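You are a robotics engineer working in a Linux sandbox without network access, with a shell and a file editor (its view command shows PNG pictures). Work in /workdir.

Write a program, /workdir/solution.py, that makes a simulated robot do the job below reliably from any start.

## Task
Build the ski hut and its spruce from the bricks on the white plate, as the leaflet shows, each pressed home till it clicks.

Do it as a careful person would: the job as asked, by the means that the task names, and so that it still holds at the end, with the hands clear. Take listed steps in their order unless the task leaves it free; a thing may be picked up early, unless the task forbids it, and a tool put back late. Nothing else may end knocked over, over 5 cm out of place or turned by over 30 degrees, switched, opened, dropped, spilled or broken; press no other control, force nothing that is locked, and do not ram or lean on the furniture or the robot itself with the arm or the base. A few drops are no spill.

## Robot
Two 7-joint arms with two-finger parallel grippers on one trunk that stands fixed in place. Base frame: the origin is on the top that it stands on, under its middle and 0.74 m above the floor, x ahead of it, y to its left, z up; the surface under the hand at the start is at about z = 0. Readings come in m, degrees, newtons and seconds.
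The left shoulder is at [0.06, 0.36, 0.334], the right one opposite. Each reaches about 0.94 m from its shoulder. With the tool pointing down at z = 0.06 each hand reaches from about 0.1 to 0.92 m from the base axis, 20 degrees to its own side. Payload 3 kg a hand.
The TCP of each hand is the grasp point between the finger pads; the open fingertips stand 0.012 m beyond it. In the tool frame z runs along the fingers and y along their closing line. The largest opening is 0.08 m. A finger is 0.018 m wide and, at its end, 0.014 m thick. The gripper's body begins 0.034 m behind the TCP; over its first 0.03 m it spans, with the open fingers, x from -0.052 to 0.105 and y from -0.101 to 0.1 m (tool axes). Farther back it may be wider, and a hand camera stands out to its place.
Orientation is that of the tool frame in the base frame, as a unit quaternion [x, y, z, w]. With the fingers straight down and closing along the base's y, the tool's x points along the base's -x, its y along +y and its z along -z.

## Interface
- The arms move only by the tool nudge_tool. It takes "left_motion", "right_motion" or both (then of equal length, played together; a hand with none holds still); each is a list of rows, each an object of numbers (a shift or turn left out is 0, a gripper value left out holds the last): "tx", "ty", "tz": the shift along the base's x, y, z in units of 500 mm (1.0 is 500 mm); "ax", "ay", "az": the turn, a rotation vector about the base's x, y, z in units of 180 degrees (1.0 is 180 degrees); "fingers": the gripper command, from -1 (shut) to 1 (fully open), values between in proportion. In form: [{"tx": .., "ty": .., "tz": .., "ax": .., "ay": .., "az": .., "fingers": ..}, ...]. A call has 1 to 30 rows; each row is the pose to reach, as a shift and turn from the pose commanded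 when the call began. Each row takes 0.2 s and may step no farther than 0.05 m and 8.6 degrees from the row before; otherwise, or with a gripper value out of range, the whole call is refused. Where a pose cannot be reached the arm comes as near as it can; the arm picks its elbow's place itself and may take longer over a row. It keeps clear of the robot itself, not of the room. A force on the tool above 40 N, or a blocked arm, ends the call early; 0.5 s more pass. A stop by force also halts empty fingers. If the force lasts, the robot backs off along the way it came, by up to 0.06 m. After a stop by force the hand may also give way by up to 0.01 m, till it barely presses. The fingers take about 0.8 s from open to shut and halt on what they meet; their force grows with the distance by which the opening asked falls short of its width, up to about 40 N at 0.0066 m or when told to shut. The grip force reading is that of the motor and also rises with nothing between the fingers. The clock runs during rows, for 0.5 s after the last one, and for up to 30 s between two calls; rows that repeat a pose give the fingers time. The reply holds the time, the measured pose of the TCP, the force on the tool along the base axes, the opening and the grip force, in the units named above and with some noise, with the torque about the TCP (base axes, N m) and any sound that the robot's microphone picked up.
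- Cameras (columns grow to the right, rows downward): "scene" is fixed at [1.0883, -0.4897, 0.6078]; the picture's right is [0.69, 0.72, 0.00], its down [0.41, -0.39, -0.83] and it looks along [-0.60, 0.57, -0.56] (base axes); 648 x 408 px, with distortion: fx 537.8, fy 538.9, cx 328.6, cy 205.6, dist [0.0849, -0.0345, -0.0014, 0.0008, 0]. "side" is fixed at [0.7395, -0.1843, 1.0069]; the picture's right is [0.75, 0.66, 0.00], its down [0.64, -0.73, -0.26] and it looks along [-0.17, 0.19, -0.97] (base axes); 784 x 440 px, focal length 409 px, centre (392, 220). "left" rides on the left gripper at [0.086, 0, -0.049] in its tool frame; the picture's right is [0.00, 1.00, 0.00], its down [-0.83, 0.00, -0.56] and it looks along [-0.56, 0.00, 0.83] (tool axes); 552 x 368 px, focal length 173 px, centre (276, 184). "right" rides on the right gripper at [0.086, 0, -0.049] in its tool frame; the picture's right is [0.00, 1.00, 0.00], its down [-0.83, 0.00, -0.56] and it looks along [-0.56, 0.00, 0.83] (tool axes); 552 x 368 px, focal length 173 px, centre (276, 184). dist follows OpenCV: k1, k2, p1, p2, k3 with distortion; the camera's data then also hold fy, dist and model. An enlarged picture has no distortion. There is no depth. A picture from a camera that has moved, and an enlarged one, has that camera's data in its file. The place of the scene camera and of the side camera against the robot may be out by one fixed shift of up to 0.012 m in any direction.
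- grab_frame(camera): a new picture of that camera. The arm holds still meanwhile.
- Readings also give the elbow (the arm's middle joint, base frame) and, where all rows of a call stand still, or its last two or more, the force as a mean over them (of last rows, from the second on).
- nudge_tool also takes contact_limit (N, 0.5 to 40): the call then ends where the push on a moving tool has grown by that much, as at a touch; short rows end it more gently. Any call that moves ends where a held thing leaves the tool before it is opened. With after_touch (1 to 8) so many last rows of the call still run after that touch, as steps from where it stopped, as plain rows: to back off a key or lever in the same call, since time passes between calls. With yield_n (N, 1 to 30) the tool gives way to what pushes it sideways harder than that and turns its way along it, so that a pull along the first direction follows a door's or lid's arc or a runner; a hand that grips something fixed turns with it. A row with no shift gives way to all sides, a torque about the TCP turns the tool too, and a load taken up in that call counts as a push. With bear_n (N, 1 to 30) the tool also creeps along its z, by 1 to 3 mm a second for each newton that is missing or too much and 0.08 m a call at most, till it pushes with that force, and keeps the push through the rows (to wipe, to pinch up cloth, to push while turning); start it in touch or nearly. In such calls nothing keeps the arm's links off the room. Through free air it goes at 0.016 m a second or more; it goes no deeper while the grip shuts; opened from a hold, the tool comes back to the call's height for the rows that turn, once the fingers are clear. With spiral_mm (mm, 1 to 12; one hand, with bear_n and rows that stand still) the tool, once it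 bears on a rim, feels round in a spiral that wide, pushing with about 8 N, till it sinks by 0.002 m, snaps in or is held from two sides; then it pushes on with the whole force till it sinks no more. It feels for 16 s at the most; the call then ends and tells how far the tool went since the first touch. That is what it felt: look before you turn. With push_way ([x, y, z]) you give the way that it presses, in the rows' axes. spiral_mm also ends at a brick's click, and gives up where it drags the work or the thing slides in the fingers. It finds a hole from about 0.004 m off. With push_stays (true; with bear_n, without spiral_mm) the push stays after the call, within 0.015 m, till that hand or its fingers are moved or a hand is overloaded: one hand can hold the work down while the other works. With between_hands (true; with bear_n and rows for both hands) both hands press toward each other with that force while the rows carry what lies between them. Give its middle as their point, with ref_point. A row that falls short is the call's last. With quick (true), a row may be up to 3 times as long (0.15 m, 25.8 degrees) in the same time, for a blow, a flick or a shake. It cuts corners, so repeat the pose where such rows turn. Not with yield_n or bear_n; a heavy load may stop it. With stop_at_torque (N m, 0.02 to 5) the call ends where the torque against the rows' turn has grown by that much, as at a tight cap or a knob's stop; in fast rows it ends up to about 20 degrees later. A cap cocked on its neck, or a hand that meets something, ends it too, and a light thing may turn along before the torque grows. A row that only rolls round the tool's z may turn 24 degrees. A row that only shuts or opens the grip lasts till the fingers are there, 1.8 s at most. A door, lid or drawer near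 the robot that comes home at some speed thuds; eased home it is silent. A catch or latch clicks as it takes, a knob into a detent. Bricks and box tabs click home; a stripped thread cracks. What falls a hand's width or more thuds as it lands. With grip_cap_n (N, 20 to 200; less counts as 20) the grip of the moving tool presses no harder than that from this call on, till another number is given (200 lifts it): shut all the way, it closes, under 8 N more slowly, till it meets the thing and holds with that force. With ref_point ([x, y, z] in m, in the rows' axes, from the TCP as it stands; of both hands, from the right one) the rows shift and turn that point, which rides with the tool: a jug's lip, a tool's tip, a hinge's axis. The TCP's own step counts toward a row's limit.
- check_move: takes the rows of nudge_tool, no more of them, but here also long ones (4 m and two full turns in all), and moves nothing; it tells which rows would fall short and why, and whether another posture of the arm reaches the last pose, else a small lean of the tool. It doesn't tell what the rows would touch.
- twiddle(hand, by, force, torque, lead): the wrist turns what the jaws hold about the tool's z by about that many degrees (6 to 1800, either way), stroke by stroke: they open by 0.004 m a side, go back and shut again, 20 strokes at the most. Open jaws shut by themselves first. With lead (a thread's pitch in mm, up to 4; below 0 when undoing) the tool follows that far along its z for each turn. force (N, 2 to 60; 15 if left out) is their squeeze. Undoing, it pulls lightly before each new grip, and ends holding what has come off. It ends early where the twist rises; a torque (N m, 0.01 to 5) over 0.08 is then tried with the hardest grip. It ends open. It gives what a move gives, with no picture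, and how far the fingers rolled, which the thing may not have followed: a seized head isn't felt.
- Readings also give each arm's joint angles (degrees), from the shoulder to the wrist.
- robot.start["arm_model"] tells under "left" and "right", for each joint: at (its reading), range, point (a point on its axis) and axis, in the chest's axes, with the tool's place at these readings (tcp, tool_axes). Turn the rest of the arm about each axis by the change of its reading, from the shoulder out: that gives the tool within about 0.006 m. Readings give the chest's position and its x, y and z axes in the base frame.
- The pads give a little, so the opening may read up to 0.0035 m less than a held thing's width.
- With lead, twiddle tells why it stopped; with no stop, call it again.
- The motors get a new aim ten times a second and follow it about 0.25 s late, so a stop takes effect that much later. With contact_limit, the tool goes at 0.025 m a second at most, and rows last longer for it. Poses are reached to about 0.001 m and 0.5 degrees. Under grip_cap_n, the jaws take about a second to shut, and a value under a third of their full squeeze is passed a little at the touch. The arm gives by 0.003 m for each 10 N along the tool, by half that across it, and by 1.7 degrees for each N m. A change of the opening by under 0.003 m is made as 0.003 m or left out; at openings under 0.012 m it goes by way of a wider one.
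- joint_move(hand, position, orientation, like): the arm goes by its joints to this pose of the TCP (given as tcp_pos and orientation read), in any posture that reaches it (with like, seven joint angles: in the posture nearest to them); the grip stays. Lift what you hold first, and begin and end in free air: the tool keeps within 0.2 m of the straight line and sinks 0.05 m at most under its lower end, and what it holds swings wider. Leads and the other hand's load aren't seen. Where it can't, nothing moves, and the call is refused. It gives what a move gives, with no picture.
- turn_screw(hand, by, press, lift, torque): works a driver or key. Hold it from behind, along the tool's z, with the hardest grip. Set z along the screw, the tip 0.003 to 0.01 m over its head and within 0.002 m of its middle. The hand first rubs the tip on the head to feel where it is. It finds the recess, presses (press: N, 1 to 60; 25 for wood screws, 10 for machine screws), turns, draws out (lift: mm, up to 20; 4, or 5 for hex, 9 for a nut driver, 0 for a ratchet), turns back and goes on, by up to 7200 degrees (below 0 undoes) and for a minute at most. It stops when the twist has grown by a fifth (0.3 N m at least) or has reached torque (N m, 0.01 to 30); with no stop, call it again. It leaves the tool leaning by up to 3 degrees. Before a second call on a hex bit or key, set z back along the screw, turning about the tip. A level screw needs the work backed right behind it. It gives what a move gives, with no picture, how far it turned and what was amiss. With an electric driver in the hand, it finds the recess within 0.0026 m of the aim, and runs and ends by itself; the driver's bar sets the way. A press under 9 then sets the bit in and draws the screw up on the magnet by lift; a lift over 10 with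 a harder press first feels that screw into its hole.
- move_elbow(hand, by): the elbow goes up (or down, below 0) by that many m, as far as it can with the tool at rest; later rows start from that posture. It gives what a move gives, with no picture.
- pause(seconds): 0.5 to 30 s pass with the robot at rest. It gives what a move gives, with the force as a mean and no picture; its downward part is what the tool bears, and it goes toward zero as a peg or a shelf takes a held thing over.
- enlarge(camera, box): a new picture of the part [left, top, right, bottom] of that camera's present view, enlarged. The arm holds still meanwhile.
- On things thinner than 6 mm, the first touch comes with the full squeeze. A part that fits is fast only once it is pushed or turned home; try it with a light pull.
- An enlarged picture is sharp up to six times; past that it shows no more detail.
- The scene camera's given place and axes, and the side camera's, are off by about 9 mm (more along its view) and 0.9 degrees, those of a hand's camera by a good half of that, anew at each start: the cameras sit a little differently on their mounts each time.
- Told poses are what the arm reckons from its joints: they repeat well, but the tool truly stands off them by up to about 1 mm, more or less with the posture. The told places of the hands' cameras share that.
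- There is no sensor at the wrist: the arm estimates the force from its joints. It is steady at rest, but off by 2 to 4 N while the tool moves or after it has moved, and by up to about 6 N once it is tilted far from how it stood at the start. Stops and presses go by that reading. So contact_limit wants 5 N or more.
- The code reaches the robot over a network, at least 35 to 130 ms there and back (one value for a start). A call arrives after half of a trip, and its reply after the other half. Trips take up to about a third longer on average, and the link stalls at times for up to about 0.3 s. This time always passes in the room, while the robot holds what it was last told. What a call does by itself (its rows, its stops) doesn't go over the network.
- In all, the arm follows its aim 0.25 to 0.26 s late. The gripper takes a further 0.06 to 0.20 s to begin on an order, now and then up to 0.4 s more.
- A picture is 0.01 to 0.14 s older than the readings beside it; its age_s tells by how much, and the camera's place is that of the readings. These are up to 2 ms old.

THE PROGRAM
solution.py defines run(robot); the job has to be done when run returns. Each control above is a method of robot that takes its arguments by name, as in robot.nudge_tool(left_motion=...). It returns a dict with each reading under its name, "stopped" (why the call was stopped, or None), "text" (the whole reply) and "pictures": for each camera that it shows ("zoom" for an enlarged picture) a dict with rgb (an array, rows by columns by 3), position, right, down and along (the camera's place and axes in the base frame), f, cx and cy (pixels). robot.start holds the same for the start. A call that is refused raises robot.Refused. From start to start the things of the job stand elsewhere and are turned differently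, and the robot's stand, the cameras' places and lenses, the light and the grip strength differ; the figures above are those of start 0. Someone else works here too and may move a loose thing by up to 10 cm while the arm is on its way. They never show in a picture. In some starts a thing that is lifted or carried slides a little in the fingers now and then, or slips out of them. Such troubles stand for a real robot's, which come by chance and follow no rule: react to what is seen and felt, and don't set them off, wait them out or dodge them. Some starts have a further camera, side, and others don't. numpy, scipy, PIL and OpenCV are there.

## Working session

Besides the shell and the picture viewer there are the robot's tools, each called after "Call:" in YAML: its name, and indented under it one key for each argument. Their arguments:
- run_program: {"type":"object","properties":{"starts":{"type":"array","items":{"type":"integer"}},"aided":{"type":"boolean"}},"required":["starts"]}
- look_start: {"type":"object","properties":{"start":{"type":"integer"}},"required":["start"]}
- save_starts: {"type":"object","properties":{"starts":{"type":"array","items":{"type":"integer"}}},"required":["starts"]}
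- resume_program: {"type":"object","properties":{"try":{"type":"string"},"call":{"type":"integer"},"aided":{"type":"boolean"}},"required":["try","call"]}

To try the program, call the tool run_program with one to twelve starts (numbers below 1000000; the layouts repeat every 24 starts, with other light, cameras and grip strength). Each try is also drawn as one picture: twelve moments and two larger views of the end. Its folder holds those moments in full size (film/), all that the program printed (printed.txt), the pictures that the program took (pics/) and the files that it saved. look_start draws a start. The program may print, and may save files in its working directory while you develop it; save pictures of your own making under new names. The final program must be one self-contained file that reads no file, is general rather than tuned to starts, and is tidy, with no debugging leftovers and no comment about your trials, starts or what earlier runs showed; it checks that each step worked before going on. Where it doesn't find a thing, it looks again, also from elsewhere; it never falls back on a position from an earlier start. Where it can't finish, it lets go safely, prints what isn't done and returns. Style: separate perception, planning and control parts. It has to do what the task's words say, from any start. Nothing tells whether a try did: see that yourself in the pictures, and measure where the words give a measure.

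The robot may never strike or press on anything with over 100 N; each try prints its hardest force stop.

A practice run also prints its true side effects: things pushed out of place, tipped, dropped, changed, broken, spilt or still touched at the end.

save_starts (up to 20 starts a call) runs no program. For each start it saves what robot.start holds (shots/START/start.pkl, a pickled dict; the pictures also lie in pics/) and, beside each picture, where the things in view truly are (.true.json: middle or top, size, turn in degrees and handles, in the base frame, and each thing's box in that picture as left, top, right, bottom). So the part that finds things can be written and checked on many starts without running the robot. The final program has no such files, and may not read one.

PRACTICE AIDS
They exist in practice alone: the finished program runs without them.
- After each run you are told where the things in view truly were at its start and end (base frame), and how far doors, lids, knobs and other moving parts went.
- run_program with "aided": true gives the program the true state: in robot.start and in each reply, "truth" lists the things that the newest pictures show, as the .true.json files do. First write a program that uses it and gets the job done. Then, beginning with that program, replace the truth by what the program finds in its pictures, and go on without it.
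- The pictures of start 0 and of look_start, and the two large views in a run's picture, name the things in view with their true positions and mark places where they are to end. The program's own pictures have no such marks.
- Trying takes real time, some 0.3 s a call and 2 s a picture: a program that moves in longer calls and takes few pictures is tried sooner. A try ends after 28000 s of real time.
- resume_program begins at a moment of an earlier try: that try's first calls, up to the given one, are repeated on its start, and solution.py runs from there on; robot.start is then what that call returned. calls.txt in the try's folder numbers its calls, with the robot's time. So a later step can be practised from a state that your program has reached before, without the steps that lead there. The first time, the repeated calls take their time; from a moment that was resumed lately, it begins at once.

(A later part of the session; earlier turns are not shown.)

```bash
cd /workdir && cat src/i_build.py src/j_run.py
```

```text
# ======================================================================================
# Control: handling one brick
# ======================================================================================

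PRESS_LIMIT = 35.0          # newtons
SLIDE_FORCE = 7.5           # newtons
SUNK, HOME = 3.3 * MM, 1.4 * MM     # how high over its seat a brick is seen that has begun to take in the studs, and one that is down
EMPTY = 0.02                # fingers that are shut further than this hold no brick


def clear_side(seat, built):
    """The diagonal, in the plate's frame, that leads from the seat away from any bricks beside it."""
    middle, way = apply(seat.pose, (0, 0, 0.5 * PLATE_HEIGHT)), np.array([1.0, 1.0, 0.0])
    for axis in (0, 1):
        beside = middle + np.eye(3)[axis] * (np.abs(seat.pose[axis, :2]) @ seat.shape.half + 2 * MM)
        if any(other.shape.block.moved(other.pose).distance(beside) <= 0 for other in built):
            way[axis] = -1
    return way


class Handler:
    """Picks, sets down and seats bricks with the working arm."""

    def __init__(self, crew, surveyor):
        self.crew, self.site, self.surveyor = crew, crew.site, surveyor
        self.load = None        # the brick in the fingers, in the tool frame
        self.way_out = None     # the pose to draw back to while the hand is down among things
        self.clicked = set()    # the seats at which a click was heard

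    @property
    def arm(self):
        return self.crew.arms[self.site.working]

    def held(self):
        if self.arm.opening < EMPTY:
            raise Hindered(f"the {self.load} has slipped out")
        return self.load.moved(self.arm.tool)

    def let_go(self, slack):
        self.arm.set_fingers(min(WIDEST, self.arm.opening + slack))
        self.load = None

    def draw_back(self):
        way_out, self.way_out = self.way_out, None
        if way_out is not None:
            self.arm.go(way_out)

    def carry_over(self, put):
        self.crew.travel(self.arm, self.site.over(put), load=self.load)

    # ---- on the table

    def find_again(self, brick):
        """Looks at a loose brick from close by and gives it as it lies now."""
        site, view = self.site, self.arm.look_at(brick.middle, 0.06)
        site.loose = [other for other in site.loose if not (other.like(brick) and math.dist(other.middle, brick.middle) < 0.02)]
        seen = identify(view, brick.middle, site.assembly()) if brick.stands else None
        seen = seen or recognise(view, [brick.middle], [brick], site.assembly(), site.loose)
        site.note(seen)
        if not seen or not seen.like(brick):
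            raise Hindered(f"the {brick} isn't where it was")
        return seen

    def reach_for(self, brick, take):
        """Brings the hand half way down to the brick, making sure on the way that it lies as planned."""
        arm, site = self.crew.use(take.side), self.site
        self.crew.travel(arm, take.entry, take.grasp.opening(PICK_SLACK))
        self.surveyor.scan(arm, near=brick.middle)
        brick = self.find_again(brick)
        turns = 72 if brick.shape is ROUND and not brick.stands else None       # then it doesn't matter where its studs are
        frame = min(brick.shape.alike(brick.pose, turns), key=lambda frame: gap(frame, take.frame)[1])
        if np.any(np.greater(gap(frame, take.frame), (0.012, 12 * DEG))):
            raise Hindered(f"the {brick} has been moved")
        take.frame = frame
        if take.judged(site.surroundings(without=brick)).room < -SQUEEZE:
            raise Hindered(f"there is no room round the {brick}")
        self.way_out = take.entry
        arm.go(shifted(take.tool, 0.55 * (take.entry - take.tool)[:3, 3]))
        fit = refine(arm.look_at(brick.middle, 0.05), alone(brick), brick.pose, site.assembly())
        site.loose.remove(brick)
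        if fit.quality < PASSABLE or gap(fit.pose, brick.pose)[0] > 2.5 * MM:
            raise Hindered(f"the {brick} has been moved")

    def pick(self, brick, take):
        self.reach_for(brick, take)
        arm = self.arm
        arm.go(take.tool, contact_limit=9)
        arm.set_fingers(0)
        if arm.opening < EMPTY:
            raise Hindered(f"the fingers have missed the {brick}")
        self.load = Brick(brick.shape, brick.colour, invert(arm.tool) @ take.frame)
        self.load.pose[1, 3] = 0
        self.draw_back()

    def drag(self, take, put):
        """Bears on a thing with the ends of the fingers and draws it along till a jolt stops them; gives how far they got."""
        arm, shift = self.arm, (put.frame - take.frame)[:3, 3] * (1, 1, 0)
        arm.set_fingers(take.grasp.width)
        arm.go(take.tool, contact_limit=9)
        arm.press(TOUCH_GAP, SLIDE_FORCE, ease=False)
        start, rows = arm.tool, math.ceil(np.linalg.norm(shift) / (6 * MM))
        with contextlib.suppress(Hindered):
            arm.follow([shifted(start, shift * (k + 1) / rows) for k in range(rows)])
        shift = (arm.tool - start)[:3, 3] * (1, 1, 0)
        self.way_out = shifted(take.entry, shift)
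        arm.send([((0, 0, 0.015), (0, 0, 0))], take.grasp.opening(PICK_SLACK))
        self.draw_back()
        return shift

    def slide(self, brick, take, put):
        """Draws a brick over the table."""
        self.reach_for(brick, take)
        brick = self.find_again(Brick(brick.shape, brick.colour, shifted(take.frame, self.drag(take, put))))
        if gap(brick.pose, take.frame)[0] < 0.4 * gap(put.frame, take.frame)[0]:
            raise Hindered(f"the {brick} hasn't come along")

    def shunt(self, take, put):
        """Draws the plate over the table."""
        site, arm = self.site, self.crew.use(take.side)
        self.crew.travel(arm, take.entry, take.grasp.opening(PICK_SLACK))
        self.sight_plate(arm.look_at(site.plate[:3, 3], 0.11))
        self.way_out = take.entry
        site.plate, site.plate_in_doubt = shifted(site.plate, self.drag(take, put)), True
        self.surveyor.review()

    def lower(self, depth):
        """Goes straight down by `depth` at most; tells whether the brick or the hand has touched before."""
        rows = math.ceil(depth / (6 * MM))
        return bool(self.arm.send([((0, 0, -depth * (k + 1) / rows), (0, 0, 0)) for k in range(rows)], contact_limit=7)["stopped"])

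    def set_down(self, put):
        """Leaves the held brick on the table; the hand feels its way down in case something has come to lie there."""
        arm = self.arm
        self.carry_over(put)
        self.way_out = arm.tool
        arm.follow([put.entry, raised(put.tool, 0.012)], contact_limit=9)
        self.lower(0.012)
        brick, self.way_out = self.held(), put.entry
        self.let_go(PICK_SLACK)
        self.draw_back()
        self.find_again(brick)

    # ---- on the plate

    def sight_plate(self, view, screens=()):
        site = self.site
        fit = locate(view, site.model(), levelled(site.plate), 5 * MM, 1.5 * DEG, screens)
        if not is_sound(view, site.model(), fit, screens):
            site.plate_in_doubt = True
            raise Hindered("the plate isn't where it was")
        site.plate = levelled(fit.pose, fit.pose[2, 3])

    def sight(self, seat, radius=0.055):
        """Measures the held brick and the plate in one picture; gives the brick's pose in its seat's frame."""
        site, arm = self.site, self.arm
        view = arm.look_at((self.held().middle + apply(site.plate, seat.pose[:3, 3])) / 2, radius)
        fit = locate_held(view, arm.tool, self.load, site.assembly())
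        if fit.quality < PASSABLE:
            raise Hindered(f"the {self.load} has moved in the fingers")
        self.load.pose = invert(arm.tool) @ fit.pose
        self.sight_plate(view, [self.held()])
        return invert(site.plate @ seat.pose) @ fit.pose

    def aim(self, seat, height, aside=0.0):
        """The tool's pose that has the held brick so high over its seat and so far off its neighbours."""
        shift = clear_side(seat, self.site.built) * aside + (0, 0, height)
        return self.site.plate @ shifted(seat.pose, shift) @ invert(self.load.pose)

    def align(self, seat, height):
        """Corrects and looks till the held brick hangs squarely over its seat; gives its height there."""
        for share, tolerance in ((1, 0.45), (0.5, 0.45), (0.5, 0.5), (0.5, 0.55), (0.5, 0.6), (0.5, 0.7)):
            target = self.aim(seat, height)
            self.arm.settle(target, (self.aim(seat, height + 3 * MM, 1.2 * MM) - target)[:3, 3], share)
            offset = self.sight(seat)
            if sideways(seat.shape, offset) < tolerance * MM and abs(offset[2, 3] - height) < 1 * MM:
                break
        return offset[2, 3]

    def least_hover(self, seat):
        """How far over its seat the brick, as it is held now, must be let go for the hand to keep clear."""
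        around = self.site.surroundings()[self.arm.side]
        for height in (0, *np.arange(STUD_HEIGHT + 2 * MM, BRICK_HEIGHT, 0.5 * MM)):
            if all(around.allows([self.aim(seat, height)], self.arm.opening + wider, spare=0.2 * MM if height else -0.6 * MM)
                   for wider in (0, RELEASE_SLACK)):
                return height
        raise Hindered(f"the {self.load} isn't held so that it can go to its seat")

    def place(self, seat, put):
        """Brings the held brick to its seat and presses it home."""
        arm = self.arm
        self.clicked.discard(seat)
        self.carry_over(put)
        self.sight(seat, 0.06 + 0.6 * gap(arm.tool, put.tool)[0])
        height = self.least_hover(seat) or STUD_HEIGHT + 2 * MM
        arm.go(self.aim(seat, BRICK_HEIGHT + STUD_HEIGHT + 4 * MM, 2 * MM))
        self.way_out = raised(arm.tool, 0.01)
        arm.go(self.aim(seat, height + 3 * MM, 2 * MM), contact_limit=9)
        pressed = False
        try:
            self.sight(seat)
            hover = self.least_hover(seat)
            hanging = self.align(seat, hover or STUD_HEIGHT + 2 * MM)
            pressed = not hover
            if pressed:
                self.press_held(seat, hanging)
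        except Hindered as trouble:
            if not pressed and arm.opening > EMPTY:
                raise
            print(f"The {seat} is left on its seat: {trouble}.")
        self.let_go(RELEASE_SLACK)
        self.way_out = raised(arm.tool, SEAT_RISE)
        self.draw_back()
        self.press_home(seat)

    def press(self, seat, free, limit, drag):
        clicks = self.crew.link.clicks
        self.arm.press(free, limit, drag)
        if self.crew.link.clicks > clicks:
            self.clicked.add(seat)

    def press_held(self, seat, hanging):
        """Presses the held brick down; while it only stands on the studs, lines it up anew and tries again."""
        limit = min(PRESS_LIMIT, 1.25 * self.arm.read("grasp_force"))       # more would push the brick up between the pads
        for attempt in range(2):
            if attempt:
                hanging = self.align(seat, STUD_HEIGHT + 2 * MM)
            self.press(seat, hanging - STUD_HEIGHT, limit, np.zeros(3) if attempt else None)
            if seat in self.clicked or self.sight(seat)[2, 3] < SUNK:
                return

    def sight_resting(self, seat):
        """Measures a brick that was let go over its seat; gives its pose in the seat's frame."""
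        site = self.site
        view = self.arm.look_at(apply(site.plate, seat.middle), 0.06)
        guess = site.plate @ raised(seat.pose, 0.8 * STUD_HEIGHT)
        fit = locate(view, alone(seat), guess, 5 * MM, 6 * DEG, site.assembly(), RESTING, depths=(0, STUD_HEIGHT))
        self.sight_plate(view, [Brick(seat.shape, seat.colour, fit.pose)])
        offset = invert(site.plate @ seat.pose) @ fit.pose
        if fit.quality < PASSABLE or sideways(seat.shape, offset) > 7 * MM:
            raise Hindered(f"the {seat} isn't over its seat")
        return offset

    def press_home(self, seat):
        """Presses on a brick that rests over its seat till it is seen to be down and has clicked, or yields no more."""
        for attempt in range(7):
            offset = self.sight_resting(seat)
            if offset[2, 3] < HOME and (seat in self.clicked or attempt > 3):
                self.site.built.append(seat)
                return
            self.press_from_above(seat, offset, attempt)
        raise Hindered(f"the {seat} hasn't clicked home")

    def resume(self, brick, seat, put):
        """Goes back to a brick that was left over its seat and presses it home."""
        self.crew.travel(self.crew.use(put.side), put.entry, put.grasp.opening(PICK_SLACK))
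        self.site.loose.remove(brick)
        self.press_home(seat)

    def pressing_pose(self, point):
        """A pose of the hand, as upright as the place allows, with the end of the shut fingers on the point."""
        around, heading = self.site.surroundings()[self.arm.side], heading_of(self.arm.tool)
        for tilt, turn in itertools.product(TILTS, np.array([0, 30, -30, 90, -90, 180]) * DEG):
            tool = touching_pose(point, heading + turn, tilt)
            if around.allows([tool, *around.swing(raised(tool, 0.02), self.arm.tool)], 0):
                return tool
        raise Hindered("the hand can't get at the brick to press it")

    def press_from_above(self, seat, offset, attempt):
        """Presses on the brick with the shut fingers, drawing it into line as they touch it."""
        site, arm, drag = self.site, self.arm, None
        home, spot = site.plate @ seat.pose, seat.shape.studs.mean(0)
        if attempt or sideways(seat.shape, offset) > 0.8 * MM:
            drag = np.append((1.3 + 0.3 * attempt) * (apply(home, spot) - apply(home @ offset, spot))[:2], -yaw_of(offset))
        tool = self.pressing_pose(apply(home @ offset, spot) + (0, 0, STUD_HEIGHT + 2 * MM))
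        arm.follow(site.surroundings()[arm.side].swing(arm.tool, raised(tool, 0.014)), 0)
        arm.set_fingers(0)
        self.way_out = raised(tool, 0.025)
        arm.go(tool)
        self.press(seat, 2 * MM, PRESS_LIMIT, drag)
        self.draw_back()
        arm.set_fingers(0.04)


# ======================================================================================
# Control: the job, step by step
# ======================================================================================

MOST_TRIES = 16             # transfers for one brick, those that fail included


class Builder:
    def __init__(self, robot):
        self.crew = Crew(robot)
        self.site, self.surveyor, self.planner = self.crew.site, Surveyor(self.crew), Planner(self.crew.site)
        self.handler = Handler(self.crew, self.surveyor)

    def build(self):
        self.crew.get_ready()
        self.surveyor.survey()
        self.site.plate = min(BASE.alike(self.site.plate), key=self.planner.trouble_with)
        self.site.plate_home = self.site.plate[:2, 3]
        self.go_on()

    def go_on(self):
        for seats in STEPS.values():
            while any(seat not in self.site.built for seat in seats):
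                self.fill_one([seat for seat in seats if seat not in self.site.built])

    def fill_one(self, seats):
        """Gets a brick onto one of these seats, whatever goes wrong on the way."""
        unsure = False
        for _ in range(MOST_TRIES):
            try:
                if unsure:
                    self.recover()
                unsure = False
                if not any(seat in self.site.built for seat in seats):
                    self.advance(seats)
            except Hindered as trouble:
                print(f"Setback: {trouble}.")
                unsure = True
            if not unsure and any(seat in self.site.built for seat in seats):
                self.planner.failures.clear()
                return
        raise Hindered(f"the {seats[0]} can't be brought home")

    def advance(self, seats):
        """Carries out the next transfer."""
        transfer = self.planner.next_transfer(seats)
        if transfer is None:
            raise Hindered(f"no way is found to bring the {seats[0]} to its place")
        handler, brick, hold = self.handler, transfer.brick, transfer.take or transfer.put
        try:
            if transfer.take is None:
                handler.resume(brick, transfer.seat, hold)
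            elif brick is PLATE:
                handler.shunt(hold, transfer.put)
            elif not hold.grasp.grips:
                handler.slide(brick, hold, transfer.put)
            else:
                handler.pick(brick, hold)
                hold = transfer.put
                handler.place(transfer.seat, hold) if transfer.seat else handler.set_down(hold)
        except Hindered:
            self.planner.failures.append(hold)
            raise

    def recover(self):
        """Draws the hand back, frees it and looks the site over again."""
        self.free_hand()
        self.surveyor.review()

    def free_hand(self):
        handler, site = self.handler, self.site
        if site.working is None:
            return
        arm = handler.arm
        if handler.load:
            arm.set_fingers(0)
        if arm.opening < EMPTY:
            handler.load = None
        handler.draw_back()
        put = handler.load and self.planner.way_to_set_down(arm.side, arm.tool, handler.load)
        if put:
            self.planner.failures.append(put)
            handler.set_down(put)
        self.leave_load()

    def leave_load(self):
        """The last resort for a brick that is still held: it is lowered onto what is below and let go."""
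        handler = self.handler
        if handler.load:
            handler.way_out = handler.arm.tool
            any(handler.lower(0.1) for _ in range(5))
            handler.let_go(PICK_SLACK)
            handler.draw_back()

    def wind_up(self):
        """Lets go of any brick, takes the hands away and reports what is left undone."""
        for step in (self.free_hand, self.free_hand, self.leave_load, self.crew.park):
            try:
                step()
            except Hindered as trouble:
                print(f"While winding up: {trouble}.")
        undone = ", ".join(map(str, self.site.open_seats()))
        print(f"Not built in: {undone}." if undone else "The hut and the spruce are built.")
        for seat in self.site.built:
            if seat not in self.handler.clicked:
                print(f"The {seat} is down, but no click was heard.")


def run(robot):
    builder = Builder(robot)
    try:
        builder.build()
    except Hindered as trouble:
        print(f"The job is given up: {trouble}.")
    builder.wind_up()
```

```bash
cd /workdir && cat src/h_job.py src/g_arm.py
```

```text
# ======================================================================================
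# Control: looking over the site
# ======================================================================================

LOOKOUT_HEIGHT = 0.38
LOOKOUTS = [(0.62, 0.06, -25), (0.25, 0.10, -90)]          # x, y and heading of the left hand; the right one mirrors them
MORE_LOOKOUTS = [(0.30, 0.22, 0), (0.66, 0.22, 40), (0.42, -0.12, -60), (0.50, 0.0, -150)]


class Crew:
    """The two arms at their site: one moves at a time, along planned routes."""

    def __init__(self, robot):
        self.link = Link(robot)
        self.arms = {side: Arm(self.link, side) for side in ("left", "right")}
        self.site = Site({side: arm.chain for side, arm in self.arms.items()})

    def get_ready(self):
        for side, arm in self.arms.items():
            arm.go(raised(arm.tool, self.site.rest_pose(side)[2, 3] - arm.tool[2, 3]), WIDEST)
            arm.go(self.site.rest_pose(side))

    def park(self):
        side = self.site.working
        if side:
            self.travel(self.arms[side], self.site.rest_pose(side))
            self.site.working = None

    def use(self, side):
        if self.site.working != side:
            self.park()
            self.site.working = side
        return self.arms[side]

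    def travel(self, arm, target, opening=None, load=None):
        """Takes the hand to the target; where the robot balks at one route, goes on by another."""
        around = self.site.surroundings()[arm.side]
        for passed_over in range(6):
            routes = around.routes(arm.tool, target, opening or arm.opening, load, self.site.safe_height())
            legs = next(itertools.islice(routes, passed_over, None), None)
            if legs is None:
                break
            with contextlib.suppress(Barred):
                for leg in legs:
                    arm.follow(leg, opening)
                    arm.raise_elbow()
                return
        raise Hindered(f"the {arm.side} arm has no clear way")


class Surveyor:
    """Fills in the site from the hand cameras."""

    def __init__(self, crew):
        self.crew, self.site = crew, crew.site
        self.sightings = {side: [] for side in crew.arms}

    def tour(self, lookouts, sides=None):
        """Brings a hand to each of the lookouts that it can reach, and yields its arm there."""
        for side in sides or sorted(self.crew.arms, key=lambda side: side != self.site.working):
            sense = 1 if side == "left" else -1
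            for x, y, heading in lookouts:
                arm = self.crew.use(side)
                try:
                    self.crew.travel(arm, tool_pose((x, sense * y, LOOKOUT_HEIGHT), sense * heading * DEG, 20 * DEG), WIDEST)
                except Hindered as trouble:
                    print(f"A lookout is passed over: {trouble}.")
                    continue
                yield arm

    def survey(self):
        """Finds the furniture and the plate, calibrates the cameras and then finds the bricks."""
        views = []
        for arm in self.tour(LOOKOUTS):
            views.append((arm, arm.look()))
            self.sight_plate(arm, views[-1][1])
        self.map_room([view for _, view in views])
        for arm in self.tour(MORE_LOOKOUTS) if self.site.plate is None else ():
            if self.sight_plate(arm, arm.look()):
                break
        if self.site.plate is None:
            raise Hindered("the white plate isn't found")
        for side in sorted(self.crew.arms, key=lambda side: side != self.site.working):
            self.calibrate_camera(self.crew.use(side))
            for arm in self.tour(LOOKOUTS, [side]):
                self.scan(arm)
        for arm, view in views:
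            view.camera = view.camera @ arm.correction
        self.map_room([view for _, view in views])
        if self.site.missing():
            self.review()

    def map_room(self, views):
        foot = find_leaflet(views)
        leaflet = leaflet_blocks(foot)
        self.site.furniture = leaflet + find_bins(views, leaflet + self.site.fixtures)
        self.site.ground += list(apply(foot, [(-0.2, 0, 0), (0.2, 0, 0)])[:, :2])
        self.site.ground += [chain.shoulder[:2] for chain in self.site.chains.values()]

    def sight_plate(self, arm, view):
        """Looks for the bare plate from afar and notes the sighting for the camera's calibration."""
        for guess in TableMap(view, self.site.fixtures).plate_guesses()[:3]:
            close = arm.look_at(guess[:3, 3], 0.1)
            fit = locate_bare_plate(close, guess, 6 * DEG)
            if fit:
                self.note_plate(arm, close, fit)
                return True
        return False

    def note_plate(self, arm, view, fit):
        known = fit.pose if self.site.plate is None else self.site.plate
        frame = min(BASE.alike(fit.pose), key=lambda frame: gap(frame, known)[1])
        self.sightings[arm.side].append((view.camera @ invert(arm.correction), invert(view.camera) @ frame))
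        self.site.plate = flat_pose(*frame[:2, 3], yaw_of(frame))

    def calibration_poses(self, arm):
        """Four poses close over the plate, with the hand turned as differently as it can be."""
        around, options = self.site.surroundings()[arm.side], []
        outward = self.site.plate[:3, 3] - arm.chain.shoulder
        outward[2] = 0
        spot = self.site.plate[:3, 3] - unit(outward) * max(0, np.linalg.norm(outward) - 0.74)
        for turn in range(12):
            for height in (0.09, 0.14, 0.2):
                tool = tool_pose(spot + (0, 0, height), turn * 30 * DEG)
                tool = tool @ pose((0, 0.03 * (-1) ** turn, 0))
                if around.allows([tool], WIDEST, spare=0.015):
                    options.append((arm.chain.solve(tool)[0][0, 6], tool))
                    break
        options.sort(key=lambda option: option[0])
        return [options[k][1] for k in np.unique(np.linspace(0.5, len(options) - 1, 4).astype(int))] if options else []

    def sight_plate_closely(self, arm):
        """Sights the plate from each calibration pose; gives the misfit of the calibration that follows."""
        sightings, count = self.sightings[arm.side], 0
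        for tool in self.calibration_poses(arm):
            try:
                self.crew.travel(arm, tool, WIDEST)
            except Hindered as trouble:
                print(f"A look at the plate is left out: {trouble}.")
                continue
            if sightings:
                arm.correction, self.site.plate, _ = calibrate(sightings, self.site.plate)
            view = arm.look_at(self.site.plate[:3, 3], 0.085)
            fit = locate_bare_plate(view, self.site.plate, 2 * DEG)
            if fit:
                self.note_plate(arm, view, fit)
                count += 1
        if count < 2:
            return math.inf
        arm.correction, self.site.plate, misfit = calibrate(sightings, self.site.plate)
        return misfit

    def calibrate_camera(self, arm):
        """Measures how the camera sits on its mount; begins anew if the sightings don't agree."""
        for tolerance in (0.5 * MM, 0.7 * MM, 1.2 * MM, 2 * MM):
            if self.sight_plate_closely(arm) < tolerance:
                return
            self.sightings[arm.side].clear()
            arm.correction = np.eye(4)
            for _ in self.tour(LOOKOUTS + MORE_LOOKOUTS, [arm.side]):
                if self.sight_plate(arm, arm.look()):
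                    break
        raise Hindered(f"the {arm.side} camera can't be calibrated on the plate")

    def track_plate(self, arm):
        """Finds the plate with what is built on it, also if it was pushed away; gives a close view of it, or None."""
        site, wide = self.site, arm.look()
        if not wide.shows(site.plate[:3, 3], border=25):
            return None
        view = arm.look_at(site.plate[:3, 3], 0.11)
        fit = locate(view, site.model(), levelled(site.plate), 6 * MM, 2 * DEG)
        if not is_sound(view, site.model(), fit):
            guesses = TableMap(wide, site.fixtures + site.furniture).assembly_guesses(site.model(), site.plate)[:4]
            view = arm.look_at(guesses[0][:3, 3], 0.11)
            fit = max((locate(view, site.model(), guess, 0.018, 7 * DEG) for guess in guesses), key=lambda fit: fit.quality)
            if not is_sound(view, site.model(), fit):
                return None
        frames = [fit.pose] if site.built else BASE.alike(fit.pose)
        site.plate = levelled(min(frames, key=lambda frame: gap(frame, site.plate)[1]))
        site.plate_in_doubt = False
        return view

    def review(self):
        """Looks the site over again, from as many places as it takes to find the plate and all the bricks."""
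        site = self.site
        for arm in itertools.chain(self.look_over(site.working), self.tour(LOOKOUTS), self.tour(MORE_LOOKOUTS)):
            close = self.track_plate(arm)
            self.scan(arm)
            if site.missing():
                self.scan(arm, fallen=True)
            if site.missing() and close:
                spots = itertools.islice(odd_spots(close, site.assembly(), site.assembly() + site.loose), 4)
                site.note(recognise(close, list(spots), site.missing(), site.assembly(), site.loose))
            if not site.plate_in_doubt and not site.missing():
                return
        if site.plate_in_doubt:
            raise Hindered("the white plate isn't found")

    def look_over(self, side):
        """Lifts the working hand to where it sees far around, and yields its arm there."""
        if side:
            arm = self.crew.arms[side]
            around = self.site.surroundings()[side]
            for height in (0.3, 0.22, 0.15):
                if around.allows(glide(arm.tool, raised(arm.tool, height - arm.tool[2, 3])), WIDEST):
                    with contextlib.suppress(Barred):
                        arm.go(raised(arm.tool, height - arm.tool[2, 3]), WIDEST)
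                    yield arm
                    break

    def scan(self, arm, near=None, fallen=False):
        """Brings the list of loose bricks up to date with what this hand's camera sees, with `fallen` also those not upright."""
        site = self.site
        table = TableMap(arm.look(), site.fixtures + site.furniture + site.assembly())
        site.loose = [brick for brick in site.loose if not table.is_bare(brick)]
        table.explain([brick for brick in site.loose if site.surplus(brick) <= 0])
        for spot in itertools.islice(filter(site.within_reach, table.spots()), 10 if fallen else 40):
            if site.missing() or near is not None and math.dist(spot[:2], near[:2]) < 0.08:
                view = arm.look_at(spot, 0.065)
                brick = (recognise(view, [spot], site.missing(), site.assembly(), site.loose) if fallen
                         else identify(view, spot, site.assembly()))
                site.note(brick)
                table.explain([brick] if brick else [])


# ======================================================================================
# Control: one arm, its fingers and its camera
# ======================================================================================

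WRIGGLE = 3.5 * DEG         # a twist to and fro that lets a brick slide on the studs while the plate stays


class Hindered(Exception):
    """A step didn't come out as planned."""


class Barred(Hindered):
    """The robot can't take an arm along the way that was planned."""


class Link:
    """The line to the robot; it keeps the newest readings and counts the clicks that are heard."""

    def __init__(self, robot):
        self.robot, self.reading, self.clicks = robot, robot.start, 0

    def call(self, control, **arguments):
        try:
            reply = getattr(self.robot, control)(**arguments)
        except self.robot.Refused as refusal:
            raise Hindered(f"{control} was refused: {refusal}") from refusal
        if "left_tcp_pos" in reply:
            self.reading = reply
        self.clicks += any(line.startswith("heard") and "click" in line for line in reply["text"].splitlines())
        return reply


class Arm:
    MOST_ROWS = 20

    def __init__(self, link, side):
        self.link, self.side = link, side
        self.chain = Chain(link.reading["arm_model"][side], chest_pose(link.reading))
        self.lens = link.reading["pictures"][side]
        self.mount = invert(self.tool) @ camera_pose(self.lens)
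        self.correction = np.eye(4)         # from the camera's pose as told to its true one

    def read(self, name):
        return np.array(self.link.reading[f"{self.side}_{name}"], float)

    @property
    def tool(self):
        return pose(self.read("tcp_pos"), Rotation.from_quat(self.read("orientation")).as_rotvec())

    @property
    def opening(self):
        return float(self.read("opening"))

    # ---- motion

    def _motion(self, steps, opening=None):
        rows = [dict(zip(("tx", "ty", "tz", "ax", "ay", "az"), np.append(np.divide(shift, 0.5), np.divide(turn, math.pi)).tolist()))
                for shift, turn in steps]
        if opening is not None:
            rows[0]["fingers"] = float(np.clip(2 * opening / WIDEST - 1, -1, 1))
        return {f"{self.side}_motion": rows}

    def _steps(self, poses):
        start = self.tool
        return [(p[:3, 3] - start[:3, 3], rotvec_of(p @ invert(start))) for p in poses]

    def send(self, steps, opening=None, **options):
        """Plays rows of (shift, rotation vector), each counted from the pose commanded so far."""
        return self.link.call("nudge_tool", **self._motion(steps, opening), **options)

    def within_reach(self, poses, opening):
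        """The first poses, up to a little before any that the robot says it would fall short of."""
        text = self.link.call("check_move", **self._motion(self._steps(poses), opening))["text"]
        short = re.search(r"fall short: row (\d+)", text)
        return poses[:max(0, int(short[1]) - 3)] if short else poses

    def follow(self, poses, opening=None, **options):
        """Moves through the poses; raises Hindered if the arm is stopped or can't get there."""
        elbow_up = False
        while poses:
            poses = [p for a, b in zip([self.tool, *poses], poses) for p in glide(a, b)] or poses[-1:]
            part = self.within_reach(poses[:self.MOST_ROWS], opening)
            if not part:
                if elbow_up:
                    raise Barred(f"the {self.side} arm can't go on along its way")
                self.raise_elbow()
                elbow_up = True
                continue
            reply = self.send(self._steps(part), opening, **options)
            if reply["stopped"]:
                raise Hindered(f"the {self.side} arm was stopped: {reply['stopped']}")
            distance, angle = gap(self.tool, part[-1])
            if distance > 6 * MM or angle > 3 * DEG:
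                raise Hindered(f"the {self.side} arm fell short by {distance / MM:.0f} mm")
            poses, elbow_up = poses[len(part):], False

    def go(self, target, opening=None, **options):
        self.follow(glide(self.tool, target), opening, **options)

    def settle(self, target, offset, share):
        """Makes that share of a small move, by way of a pose `offset` from its end so that the joints come unstuck."""
        step = invert(self.tool) @ target
        target = self.tool @ pose(share * step[:3, 3], share * rotvec_of(step))
        via = shifted(target, offset) @ flat_pose(0, 0, 0.6 * DEG)
        self.send(self._steps([*glide(self.tool, via), via, target]))

    def press(self, free, limit, drag=None, ease=True):
        """Pushes straight down, `free` of the way through air, till a click is heard or the force reaches `limit`.

        Once in touch, the tool wriggles aside and round by `drag` (x, y, angle). With `ease` the push is taken off at the end.
        """
        start, idle, clicks = self.tool, self.read("wrist_force")[2], self.link.clicks
        course, ordered, step = start, np.zeros((2, 3)), free + 2 * MM

        def beyond(frame):
            return np.array([self.tool[:3, 3] - frame[:3, 3], rotvec_of(self.tool @ invert(frame))])

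        while self.link.clicks == clicks and self.read("wrist_force")[2] - idle < limit and -ordered[0, 2] < free + 0.024:
            move = -beyond(course)
            move[0, 2] = -step
            rows = [move / 2, move]
            if drag is not None and self.read("wrist_force")[2] - idle > 2.5:
                move, twist = np.array([(*drag[:2], 0), (0, 0, drag[2])]), np.array([(0, 0, 0), (0, 0, WRIGGLE)])
                rows = [move * (k + 1) / 24 + twist * (-1) ** (k // 2) * min(1, (23 - k) // 2 / 4) for k in range(24)]
                course, drag = shifted(start, move[0]) @ flat_pose(0, 0, -drag[2]), None
            if self.send(rows)["stopped"]:
                return
            ordered, step = ordered + move, 2 * MM
        if ease:
            self.send([beyond(start) - ordered])

    def set_fingers(self, opening):
        self.send([((0, 0, 0), (0, 0, 0))], opening)

    def raise_elbow(self):
        """Brings the elbow back over the arm's plane, where the planner expects it."""
        if abs(self.read("joint angles")[2]) > 8:
            self.link.call("move_elbow", hand=self.side, by=0.2)

    # ---- camera

    def _view(self, picture):
        blocks = finger_blocks(self.opening) + HAND_BLOCKS[:1]
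        return View.of(picture, self.correction, [block.moved(self.tool) for block in blocks])

    def look(self):
        return self._view(self.link.call("grab_frame", camera=self.side)["pictures"][self.side])

    def look_at(self, point, radius):
        """An enlarged view of what lies within `radius` of the point."""
        size = np.array(self.lens["rgb"].shape[1::-1])
        wide = View(self.lens["rgb"], self.tool @ self.mount @ self.correction, self.lens["f"], size / 2)
        pixels = wide.project(point + radius * np.vstack([np.eye(3), -np.eye(3)]) * (1, 1, 0.5))
        half = size / 2 * np.clip((np.ptp(pixels, axis=0) / size).max(), 1 / 6, 1)
        middle = np.clip((pixels.min(0) + pixels.max(0)) / 2, half, size - half)
        box = np.rint([*(middle - half), *(middle + half)]).astype(int).tolist()
        return self._view(self.link.call("enlarge", camera=self.side, box=box)["pictures"]["zoom"])
```

```bash
cd /workdir && cat src/c3_bricks.py src/f_site.py
```

```text
# ======================================================================================
# Perception: finding and naming the bricks
# ======================================================================================

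KINDS = {(seat.shape, seat.colour) for seat in SEATS}
TRUSTED, PASSABLE = 0.58, 0.4       # the least quality of a fit that names a brick, and of one that follows a known one


def log_colour(rgb):
    """Brightness, redness and blueness, on a scale where a change of the light is a shift."""
    r, g, b = np.moveaxis(np.log(np.asarray(rgb, np.float32) + 6), -1, 0)
    return np.stack([(r + g + b) / 3, r - g, b - g], -1)


class TableMap:
    """A wide picture laid onto the table: where something lies that hasn't the wood's colour."""
    CELL = 2.5 * MM

    def __init__(self, view, screens):
        middle, half = np.array([*view.eye[:2], 0.01]), min(0.55, 1.45 * view.eye[2] + 0.05)
        self.view = view.from_above(middle, half, self.CELL)
        free = np.repeat(np.uint8(255) * ~outline(view, [*screens, *view.screens], grow=2)[..., None], 3, 2)
        free[[0, -1]] = free[:, [0, -1]] = 0
        self.seen = View(free, view.camera, view.focal, view.centre).from_above(middle, half, self.CELL).rgb[..., 0] > 250
        self.colour = log_colour(cv2.GaussianBlur(self.view.rgb, (0, 0), 0.8))
        self.wood = self._wood()
        light, tint = self.colour[..., 0], np.linalg.norm(self.colour[..., 1:] - self.wood[1:], axis=2)
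        rough = cv2.blur(np.abs(light - cv2.GaussianBlur(light, (0, 0), 2)), (5, 5))
        wooden = np.float32(self.seen & (tint < 0.085) & (rough < 0.035) & (light < self.wood[0] + 0.55))
        weight = cv2.blur(wooden, (71, 71))
        ground = (cv2.blur(self.colour * wooden[..., None], (71, 71)) + 0.01 * self.wood) / (weight[..., None] + 0.01)
        self.contrast = self.colour - ground
        self.on_table = cv2.blur(wooden, (37, 37)) > 0.33 * np.maximum(cv2.blur(np.float32(self.seen), (37, 37)), 0.4)
        odd = np.hypot(np.linalg.norm(self.contrast[..., 1:], axis=2) / 0.1, np.maximum(self.contrast[..., 0], 0) / 0.5)
        self.odd = self.seen & (odd > 1)

    def _wood(self):
        """The commonest dull yellow colour."""
        colours = self.colour[self.seen]
        edges = np.arange(-0.6, 0.61, 0.02)
        counts = ndimage.gaussian_filter(np.histogram2d(colours[:, 1], colours[:, 2], (edges, edges))[0], 2)
        expected = np.exp(-((grid(edges[:-1], edges[:-1]) - (0.08, -0.24)) ** 2).sum(1) / 0.15 ** 2 / 2)
        tint = grid(edges[:-1], edges[:-1])[(counts.ravel() * expected).argmax()] + 0.01
        alike = colours[np.linalg.norm(colours[:, 1:] - tint, axis=1) < 0.08]
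        return np.median(alike, 0) if len(alike) else np.array([5.0, *tint])

    def is_bare(self, brick, seen=0.9):
        """Whether the map shows at least that share of the brick's place, and nothing but wood there."""
        patch = outline(self.view, [brick])
        return patch.sum() > 60 and self.seen[patch].mean() > seen and self.odd[patch & self.seen].mean() < 0.2

    def explain(self, solids):
        self.odd &= ~outline(self.view, solids, grow=3)

    def spots(self):
        """Yields the middles of unexplained patches that could be bricks, the plainest first."""
        untried, seen = np.uint8(self.on_table), np.maximum(cv2.blur(np.float32(self.seen), (41, 41)), 0.1)
        while True:
            odd = np.float32(self.odd)
            share = cv2.blur(odd, (11, 11)) - 1.3 * cv2.blur(odd, (41, 41)) / seen
            _, peak, _, pixel = cv2.minMaxLoc(cv2.GaussianBlur(share, (0, 0), 1.5) * untried)
            if peak < 0.3:
                return
            cv2.circle(untried, pixel, 9, 0, -1)
            yield self.view.on_level(pixel, 0.01)

    def assembly_guesses(self, model, frame):
        """Poses within 0.15 m of `frame` where the model's outline covers what isn't wood, the likeliest first."""
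        evidence, found = np.where(self.seen, np.float32(self.odd), np.float32(0.4)), []
        rows, columns = np.indices(evidence.shape)
        places = self.view.on_level(np.dstack([columns, rows]), 0.01)
        near = np.linalg.norm(places[..., :2] - frame[:2, 3], axis=2) < 0.15
        window = self.view.from_above(np.array([*frame[:2, 3], 0.01]), 0.13, self.CELL)
        for yaw in np.arange(0, 360, 8) * DEG:
            bricks = [brick.moved(flat_pose(*frame[:2, 3], yaw)) for brick in model]
            inside, around = outline(window, bricks), outline(window, bricks, grow=5)
            template = inside / inside.sum() - 0.7 * (around & ~inside) / (around & ~inside).sum()
            scores = cv2.filter2D(evidence, -1, np.float32(template)) * near
            found.append((scores.max(), flat_pose(*places.reshape(-1, 3)[scores.argmax(), :2], yaw)))
        guesses = []
        for _, guess in sorted(found, key=lambda entry: -entry[0]):
            if not any(np.all(np.less(gap(guess, other), (0.012, 10 * DEG))) for other in guesses):
                guesses.append(guess)
        return guesses

    def plate_guesses(self):
        """Poses of pale patches with about the plate's size, the likeliest first."""
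        pale = self.seen & (self.contrast @ (1 / 0.4, -1 / 0.25, 1 / 0.12) > 0.8)
        pale = cv2.morphologyEx(np.uint8(pale), cv2.MORPH_CLOSE, np.ones((5, 5), np.uint8))
        pale = cv2.morphologyEx(pale, cv2.MORPH_OPEN, cv2.getStructuringElement(cv2.MORPH_ELLIPSE, (17, 17)))
        guesses = []
        for contour in cv2.findContours(pale, cv2.RETR_EXTERNAL, cv2.CHAIN_APPROX_NONE)[0]:
            middle, size, angle = cv2.minAreaRect(contour)
            misfit = np.abs(np.sort(size)[::-1] * self.CELL - 2 * BASE.half).sum()
            if misfit < 0.07:
                yaw = -(angle + (0 if size[0] > size[1] else 90)) * DEG
                guesses.append((misfit, flat_pose(*self.view.on_level(middle, 0.01)[:2], yaw)))
        return [guess for _, guess in sorted(guesses, key=lambda entry: entry[0])]


def colour_of(view, brick, others=()):
    """The name of the brick's colour, judged against the wood round it and the other bricks."""
    screens = [other for other in others if hides(other, view.eye, brick.skin).mean() > 0.15]
    inside = ndimage.binary_erosion(outline(view, [brick]), iterations=2) & ~outline(view, screens)
    margin = int(0.02 / view.pixel_size(brick.middle))
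    rings = (outline(view, [brick], width * margin) & ~outline(view, [brick, *others], margin // 4) for width in (1, 2, 4))
    around = next((ring for ring in rings if ring.sum() > margin ** 2), None)
    if inside.sum() < 20 or around is None:
        return None
    colours = log_colour(view.rgb[inside]) - np.median(log_colour(view.rgb[around]), 0)
    vivid = np.linalg.norm(colours[:, 1:] - (-0.08, 0.24), axis=1)
    light, red, blue = np.median(colours[vivid >= np.median(vivid)], 0)
    if red < -0.4:
        return "green"
    if red > 0.75:
        return "red"
    if blue < -0.45:
        return "yellow"
    if red > 0.08:
        return "brown"
    return "white" if brick.shape is FLAT else "grey"


def identify(view, spot, screens=(), shapes=SHAPES, reach=0.016):
    """The upright brick that lies near the spot and in full sight, or None."""
    best, best_quality = None, TRUSTED
    for shape in shapes:
        model = [Brick(shape, "", np.eye(4))]
        guesses = [flat_pose(*spot[:2], yaw) for yaw in np.arange(0, 360 / shape.turns, 7.5) * DEG]
        for _, guess in search(view, model, guesses, reach + (PITCH if shape is LONG else 0), screens, keep=3):
            fit = refine(view, model, guess, screens)
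            quality = min(fit.quality + (0.04 if shape is LONG else 0), TRUSTED / 0.3 * fit.share(fit.wire.on_stud))
            if quality > best_quality:
                colour = colour_of(view, Brick(shape, "", fit.pose), screens)
                if (shape, colour) in KINDS and all(screen.bulk.distance(raised(fit.pose, MM)[:3, 3]) > 0.01 for screen in screens):
                    best = Brick(shape, colour, levelled(fit.pose)) if fit.wire.in_sight > 0.8 else None
                    best_quality = quality
    return best


def locate(view, model, guess, reach, swing, screens=(), freedom=ON_TABLE, depths=(0,)):
    """The best fit of the model within `reach` of the guess, turned by `swing` at most, at one of the `depths` behind it."""
    radius = max(np.linalg.norm(brick.bulk.corners()[:, :2], axis=1).max() for brick in model)
    count, away = math.ceil(swing * radius / (2 * MM)), unit(guess[:3, 3] - view.eye)
    guesses = [shifted(guess, depth * away) @ flat_pose(0, 0, yaw)
               for yaw in np.linspace(-swing, swing, 2 * count + 1) for depth in depths]
    fits = [refine(view, model, start, screens, freedom)
            for _, start in search(view, model, guesses, reach, screens, keep=3)]
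    return max(fits, key=lambda fit: fit.quality)


TUMBLED = np.array([12 * MM] * 3 + [9.0] * 3)                                   # the freedom of a brick that has fallen
UNCALIBRATED = np.array([1.0, 1.0, 8 * MM, 1.5 * DEG, 1.5 * DEG, 9.0])          # the plate's freedom before a camera is calibrated
RESTING = np.array([1.0, 1.0, 3 * MM, 1.5 * DEG, 1.5 * DEG, 9.0])               # that of a brick on top of studs
IN_HAND = np.array([5 * MM, 1 * MM, 1 * MM, 0.4 * DEG, 2 * DEG, 0.6 * DEG])     # that of a held brick, in the tool frame


def locate_bare_plate(view, guess, swing):
    """The fit of the plate in the picture of a camera whose place is still in doubt, or None."""
    fit = locate(view, [PLATE], guess, 0.016, swing, freedom=UNCALIBRATED, depths=np.arange(-24, 25, 6) * MM)
    for _ in range(2):
        fit = refine(view, [PLATE], fit.pose, freedom=UNCALIBRATED)
    return fit if fit.quality > TRUSTED and is_sound(view, [PLATE], fit) else None


def is_sound(view, model, fit, screens=()):
    """Whether a fit is borne out by the outlines, and wouldn't be clearly better a row of studs away."""
    def outline_support(frame):
        wire = Wire.of(model, frame, view, screens, spacing=3 * MM)
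        return support_of(view, wire, frame)[~wire.on_stud]

    own, *rivals = (outline_support(fit.pose @ pose(step)) for step in grid((0, -PITCH, PITCH), (0, -PITCH, PITCH), [0]))
    evidence = (own - PASSABLE).sum()
    return fit.quality > PASSABLE and evidence > 0 and all((rival - PASSABLE).sum() < 1.2 * evidence + 3 for rival in rivals)


def locate_held(view, tool, load, screens):
    """The best fit of a held brick, given in the tool frame, that may have slid or turned between the pads."""
    model, start = alone(load), tool @ load.pose
    wire, reach = Wire.of(model, start, view, screens, spacing=3 * MM), 0.7 * MM / view.pixel_size(start[:3, 3])
    slides = grid(np.arange(-10, 10.1, 2) * MM, np.arange(-6, 10.1, 2) * MM, np.arange(-24, 25, 4) * DEG)
    frames = [tool @ pose((x, 0, z), (0, pitch, 0)) @ load.pose for x, z, pitch in slides] if len(wire.points) else []
    merits = [nearest_edges(view, *wire.draw(frame, view), reach)[1].mean() for frame in frames]
    starts = [start, *(start @ pose((x, 0, 0)) for x in (-PITCH, PITCH)), *(frames[k] for k in np.argsort(merits)[-6:])]
    fits = [refine(view, model, start, screens, IN_HAND, axes=tool[:3, :3]) for start in starts]
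    return max(fits, key=lambda fit: fit.quality + 0.02 * (fit is fits[0]))


def evidence(view, brick):
    """How much of its edges' length the view bears out, less what it doesn't; in units of about 2 mm."""
    wire = Wire.of(alone(brick), brick.pose, view)
    return wire.weights(brick.pose, view, 2 * MM) @ (support_of(view, wire, brick.pose) - PASSABLE)


def tumbled_guesses(view, model, spot, known):
    """Poses in all orientations near the spot at which the model meets many new edges, the likeliest first."""
    pixel, step, shape = 0.7 * MM, 12 * DEG, model[0].shape
    reach = shape.half[0] + 2 * MM
    window = view.facing(spot, np.linalg.norm(shape.bulk.half) + reach + 6 * MM, pixel).without(known)
    maps, front, found = EdgeMaps(window, int(reach / pixel)), shifted(window.camera, spot - view.eye), []
    for polar in np.arange(step / 2, math.pi, step):
        count = math.ceil(2 * math.pi * math.sin(polar) / shape.turns / step)
        for azimuth in np.linspace(0, 2 * math.pi / shape.turns, count, endpoint=False):
            aspect = pose(rotvec=(0, polar, 0)) @ flat_pose(0, 0, azimuth)
            wire = Wire.of(model, front @ aspect, window, spacing=3 * MM)
            weights = wire.weights(front @ aspect, window, 3 * MM)
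            for frame in (front @ flat_pose(0, 0, spin) @ aspect for spin in np.arange(0, 2 * math.pi, step)):
                score, shift = maps.best_shift(wire, frame, weights / math.sqrt(weights.sum()))
                found.append((score, shifted(frame, shift * pixel)))
    return [frame for _, frame in sorted(found, key=lambda entry: -entry[0])]


def fallen_bricks(view, spot, kind, known):
    """Yields the ways in which a brick of this kind could be lying near the spot, any way up."""
    rest, model = view.without(known), [Brick(*kind, invert(kind[0].bulk.pose))]
    for guess in tumbled_guesses(view, model, spot, known)[:150]:
        fit = refine(rest, model, guess, freedom=TUMBLED, reaches=(2.6, 2, 1.6, 1.6, 1.2, 0.8, 0.6, 0.45, 0.35))
        brick = model[0].moved(fit.pose)
        if fit.quality > PASSABLE and fit.wire.in_sight > 0.7 and evidence(rest, brick) > 18:
            if max(-brick.skin[:, 2].min(), *(other.depth_of(brick.skin).max() for other in known)) < 6 * MM:
                yield brick


def recognise(view, spots, suspects, assembly, loose):
    """The plainest new brick near the spots, or None: any that stands upright, or a fallen one like the suspects."""
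    known, kinds = assembly + loose, {(suspect.shape, suspect.colour) for suspect in suspects}
    upright = list(filter(None, (identify(view, spot, assembly) for spot in spots)))
    fallen = [brick for spot in spots for kind in kinds for brick in fallen_bricks(view, spot, kind, known) if not (upright and brick.stands)]
    rest = view.without(known)
    found = sorted(upright + fallen, key=lambda brick: -evidence(rest, brick) - 10 * brick.stands)
    return next((brick for brick in found if colour_of(view, brick, known) == brick.colour), None)


def odd_spots(view, assembly, known):
    """Yields points just over or beside the assembly where the view has most edges that no known brick accounts for."""
    tensor, span = view.without(known).tensor, 0.014 / view.pixel_size(assembly[0].middle)
    strength = np.sqrt(tensor[..., 0] + tensor[..., 2])
    density = cv2.GaussianBlur(edge_credit(strength, 1.5) * ~outline(view, view.screens, 3), (0, 0), 0.6 * span)
    density *= outline(view, assembly, grow=int(span))
    while density.max() > 0:
        pixel = cv2.minMaxLoc(density)[3]
        cv2.circle(density, pixel, int(1.3 * span), 0, -1)
        ray = np.linspace(view.eye, view.on_level(pixel, 0.012), 200)
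        near = np.min([brick.bulk.distance(ray) for brick in assembly], 0) < 0.011
        yield ray[near.argmax() if near.any() else -1]


def calibrate(sightings, plate):
    """The error of a hand camera's mount, the plate's pose and the misfit that is left.

    Each sighting is the camera's pose as told, and the plate's pose as seen in the camera's frame.
    """
    corners = grid(*[(-h, h) for h in BASE.half], [PLATE_HEIGHT])

    def misfits(x):
        for camera, seen in sightings:
            a = apply(invert(camera @ pose(x[:3], x[3:6])) @ flat_pose(*x[6:]), corners)
            b = apply(seen, corners)
            yield (a[:, :2] / a[:, 2:] * b[:, 2:] - b[:, :2]).ravel() / (1 + 30 * b[0, 2] ** 2)

    def residuals(x):
        return np.concatenate([x[:3] / (6 * MM), x[3:6] / (0.8 * DEG), *(m / (0.2 * MM) for m in misfits(x))])

    start = [0, 0, 0, 0, 0, 0, *plate[:2, 3], yaw_of(plate)]
    x = least_squares(residuals, start, loss="soft_l1", x_scale=[MM] * 3 + [0.01] * 3 + [MM, MM, 0.01]).x
    return pose(x[:3], x[3:6]), flat_pose(*x[6:]), max(np.abs(m).max() for m in misfits(x))


# ======================================================================================
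# What is known about the site
# ======================================================================================

class Site:
    """The robot's picture of its table: the plate, the bricks on and off it, and what stands around."""

    def __init__(self, chains):
        self.chains = chains
        self.fixtures = fixtures(chains.values())
        self.furniture = []
        self.plate = None
        self.plate_in_doubt = False
        self.plate_home = None  # where the plate lay at first
        self.built = []         # the seats that are filled, in the plate's frame
        self.loose = []
        self.ground = []        # points where bricks were seen lying: the table is sound between them
        self.working = None     # the arm that is out over the table; the other one is parked

    def rest_pose(self, side):
        shoulder = self.chains[side].shoulder
        return tool_pose((0.40, shoulder[1] + math.copysign(0.12, shoulder[1]), 0.42), 0)

    def model(self):
        """The plate with what is built on it, in the plate's frame."""
        return [PLATE, *self.built]

    def assembly(self):
        return [] if self.plate is None else [brick.moved(self.plate) for brick in self.model()]

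    def safe_height(self):
        """The height at which a hand with a brick passes over all that is built, wherever that stands."""
        return max(brick.skin[:, 2].max() for brick in [*self.model(), *self.loose]) + 0.036

    def over(self, put):
        """Where the hand waits above a place, clear of whatever may stand there now."""
        return raised(put.entry, max(0, self.safe_height() - put.entry[2, 3]))

    def surplus(self, brick):
        """By how many the known loose bricks of this kind outnumber its open seats."""
        return sum(brick.like(other) for other in self.loose) - sum(brick.like(seat) for seat in self.open_seats())

    def open_seats(self):
        return [seat for seat in SEATS if seat not in self.built]

    def missing(self):
        """The open seats of a kind of which too few loose bricks are known."""
        return [seat for seat in self.open_seats() if self.surplus(seat) < 0]

    def within_reach(self, point):
        return any(math.dist(point[:2], chain.shoulder[:2]) < 0.95 for chain in self.chains.values())

    def note(self, brick):
        """Enters a brick that was just seen, if any, in place of those that were thought to lie there."""
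        if brick:
            self.loose = [other for other in self.loose if brick.depth_of(other.skin).max() < 3 * MM
                          and math.dist(brick.middle, other.middle) > 8 * MM] + [brick]
            self.ground.append(brick.middle[:2])

    def touches_assembly(self, brick):
        """Whether a fallen brick lies on the assembly or leans on it."""
        return not brick.stands and min(other.bulk.distance(brick.skin).min() for other in self.assembly()) < 3 * MM

    def is_over(self, brick, seat):
        """Whether the brick rests on the studs of this seat so that it can be drawn into line and pressed home."""
        offsets = [invert(self.plate @ seat.pose) @ frame for frame in brick.shape.alike(brick.pose)]
        return brick.like(seat) and any(sideways(seat.shape, offset) < 6 * MM and lean_of(offset) < 7 * DEG
                                        and offset[2, 3] < 3 * STUD_HEIGHT for offset in offsets)

    def surroundings(self, without=None):
        """For each arm, what it has to keep clear of while the other one is parked."""
        bricks = self.assembly() + [brick for brick in self.loose if brick is not without]
        around = {}
        for side, other in itertools.permutations(self.chains):
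            chain, rest = self.chains[other], self.rest_pose(other)
            hand = apply(rest, [(0, -0.06, -0.06), (0, 0.06, -0.06), (0.07, 0, -0.06), (0, 0, -0.02)])
            balls = np.vstack([chain.balls(chain.solve(rest)[0])[0], hand]), np.append(chain.ball_radius, [0.06] * 4)
            axes = np.array([c.shoulder[:2] for c in self.chains.values()])
            around[side] = Surroundings(self.chains[side], self.fixtures + self.furniture, (*balls, axes), bricks)
        return around

    def on_ground(self, spots):
        """Which of the points lie where the table is known to be."""
        hull = cv2.convexHull(np.float32(self.ground))
        return np.array([cv2.pointPolygonTest(hull, (float(x), float(y)), True) > -1 * MM for x, y, _ in spots], bool)

    def clearance(self, points, without=None):
        """How far the points are from the nearest brick, and from the nearest big block."""
        bricks = [brick.bulk for brick in self.assembly() + self.loose if brick is not without]
        return [np.min([block.distance(points) for block in blocks], 0) for blocks in (bricks, self.fixtures + self.furniture)]

    def free_spots(self, without=None):
        """Places on the table, as (x, y), with room to set a brick down."""
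        spots = grid(*[np.arange(low, high, 0.03) for low, high in zip(np.min(self.ground, 0), np.max(self.ground, 0))], [0.01])
        return spots[self.on_ground(spots) & (np.minimum(*self.clearance(spots, without)) > 0.055), :2]

    def awkwardness(self, spots, without=None):
        """How hard a brick would be to grip at each (x, y): for want of room, or for lying too near or far."""
        to_bricks, to_blocks = self.clearance(np.insert(spots, 2, 0.012, axis=1), without)
        spans = np.array([np.linalg.norm(spots - chain.shoulder[:2], axis=1) for chain in self.chains.values()])
        strain = np.abs(spans - 0.54).min(0) - 0.16
        return np.maximum([(0.055 - to_bricks) / 0.03, (0.1 - to_bricks) / 0.2, (0.15 - to_blocks) / 0.07, strain / 0.08], 0).sum(0)

    def plate_places(self):
        """Poses that the plate may take without being out of place."""
        return [flat_pose(*self.plate_home + reach * np.array([math.cos(angle), math.sin(angle)]), yaw_of(self.plate))
                for reach in (0.016, 0.03) for angle in np.arange(0, 360, 45) * DEG]

    def crowding(self, plate):
        """How near the plate in this pose would be to a loose brick."""
        return min((PLATE.moved(plate).bulk.distance(brick.skin).min() for brick in self.loose), default=math.inf)

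    def slide_ends(self, brick):
        """The poses to which a brick can be slid in a straight line, the handiest first."""
        skin, ends = surface_points([brick.bulk], 0.011), []
        least = min(4 * MM, np.min(self.clearance(skin, brick)) - 0.5 * MM)
        for angle in np.arange(0, 360, 15) * DEG:
            shifts = np.outer(np.arange(1, 4 if self.touches_assembly(brick) else 19) * 0.01, (math.cos(angle), math.sin(angle), 0))
            spots = brick.middle + shifts
            free = self.on_ground(spots) & (np.min(self.clearance(skin + shifts[:, None], brick), (0, 2)) > least)
            ends += [(cost + 2 * np.linalg.norm(shift), shifted(brick.pose, shift))
                     for cost, shift, ok in zip(self.awkwardness(spots[:, :2], brick), shifts, np.cumprod(free)) if ok][2::2]
        return [end for _, end in sorted(ends, key=lambda entry: entry[0])]
```

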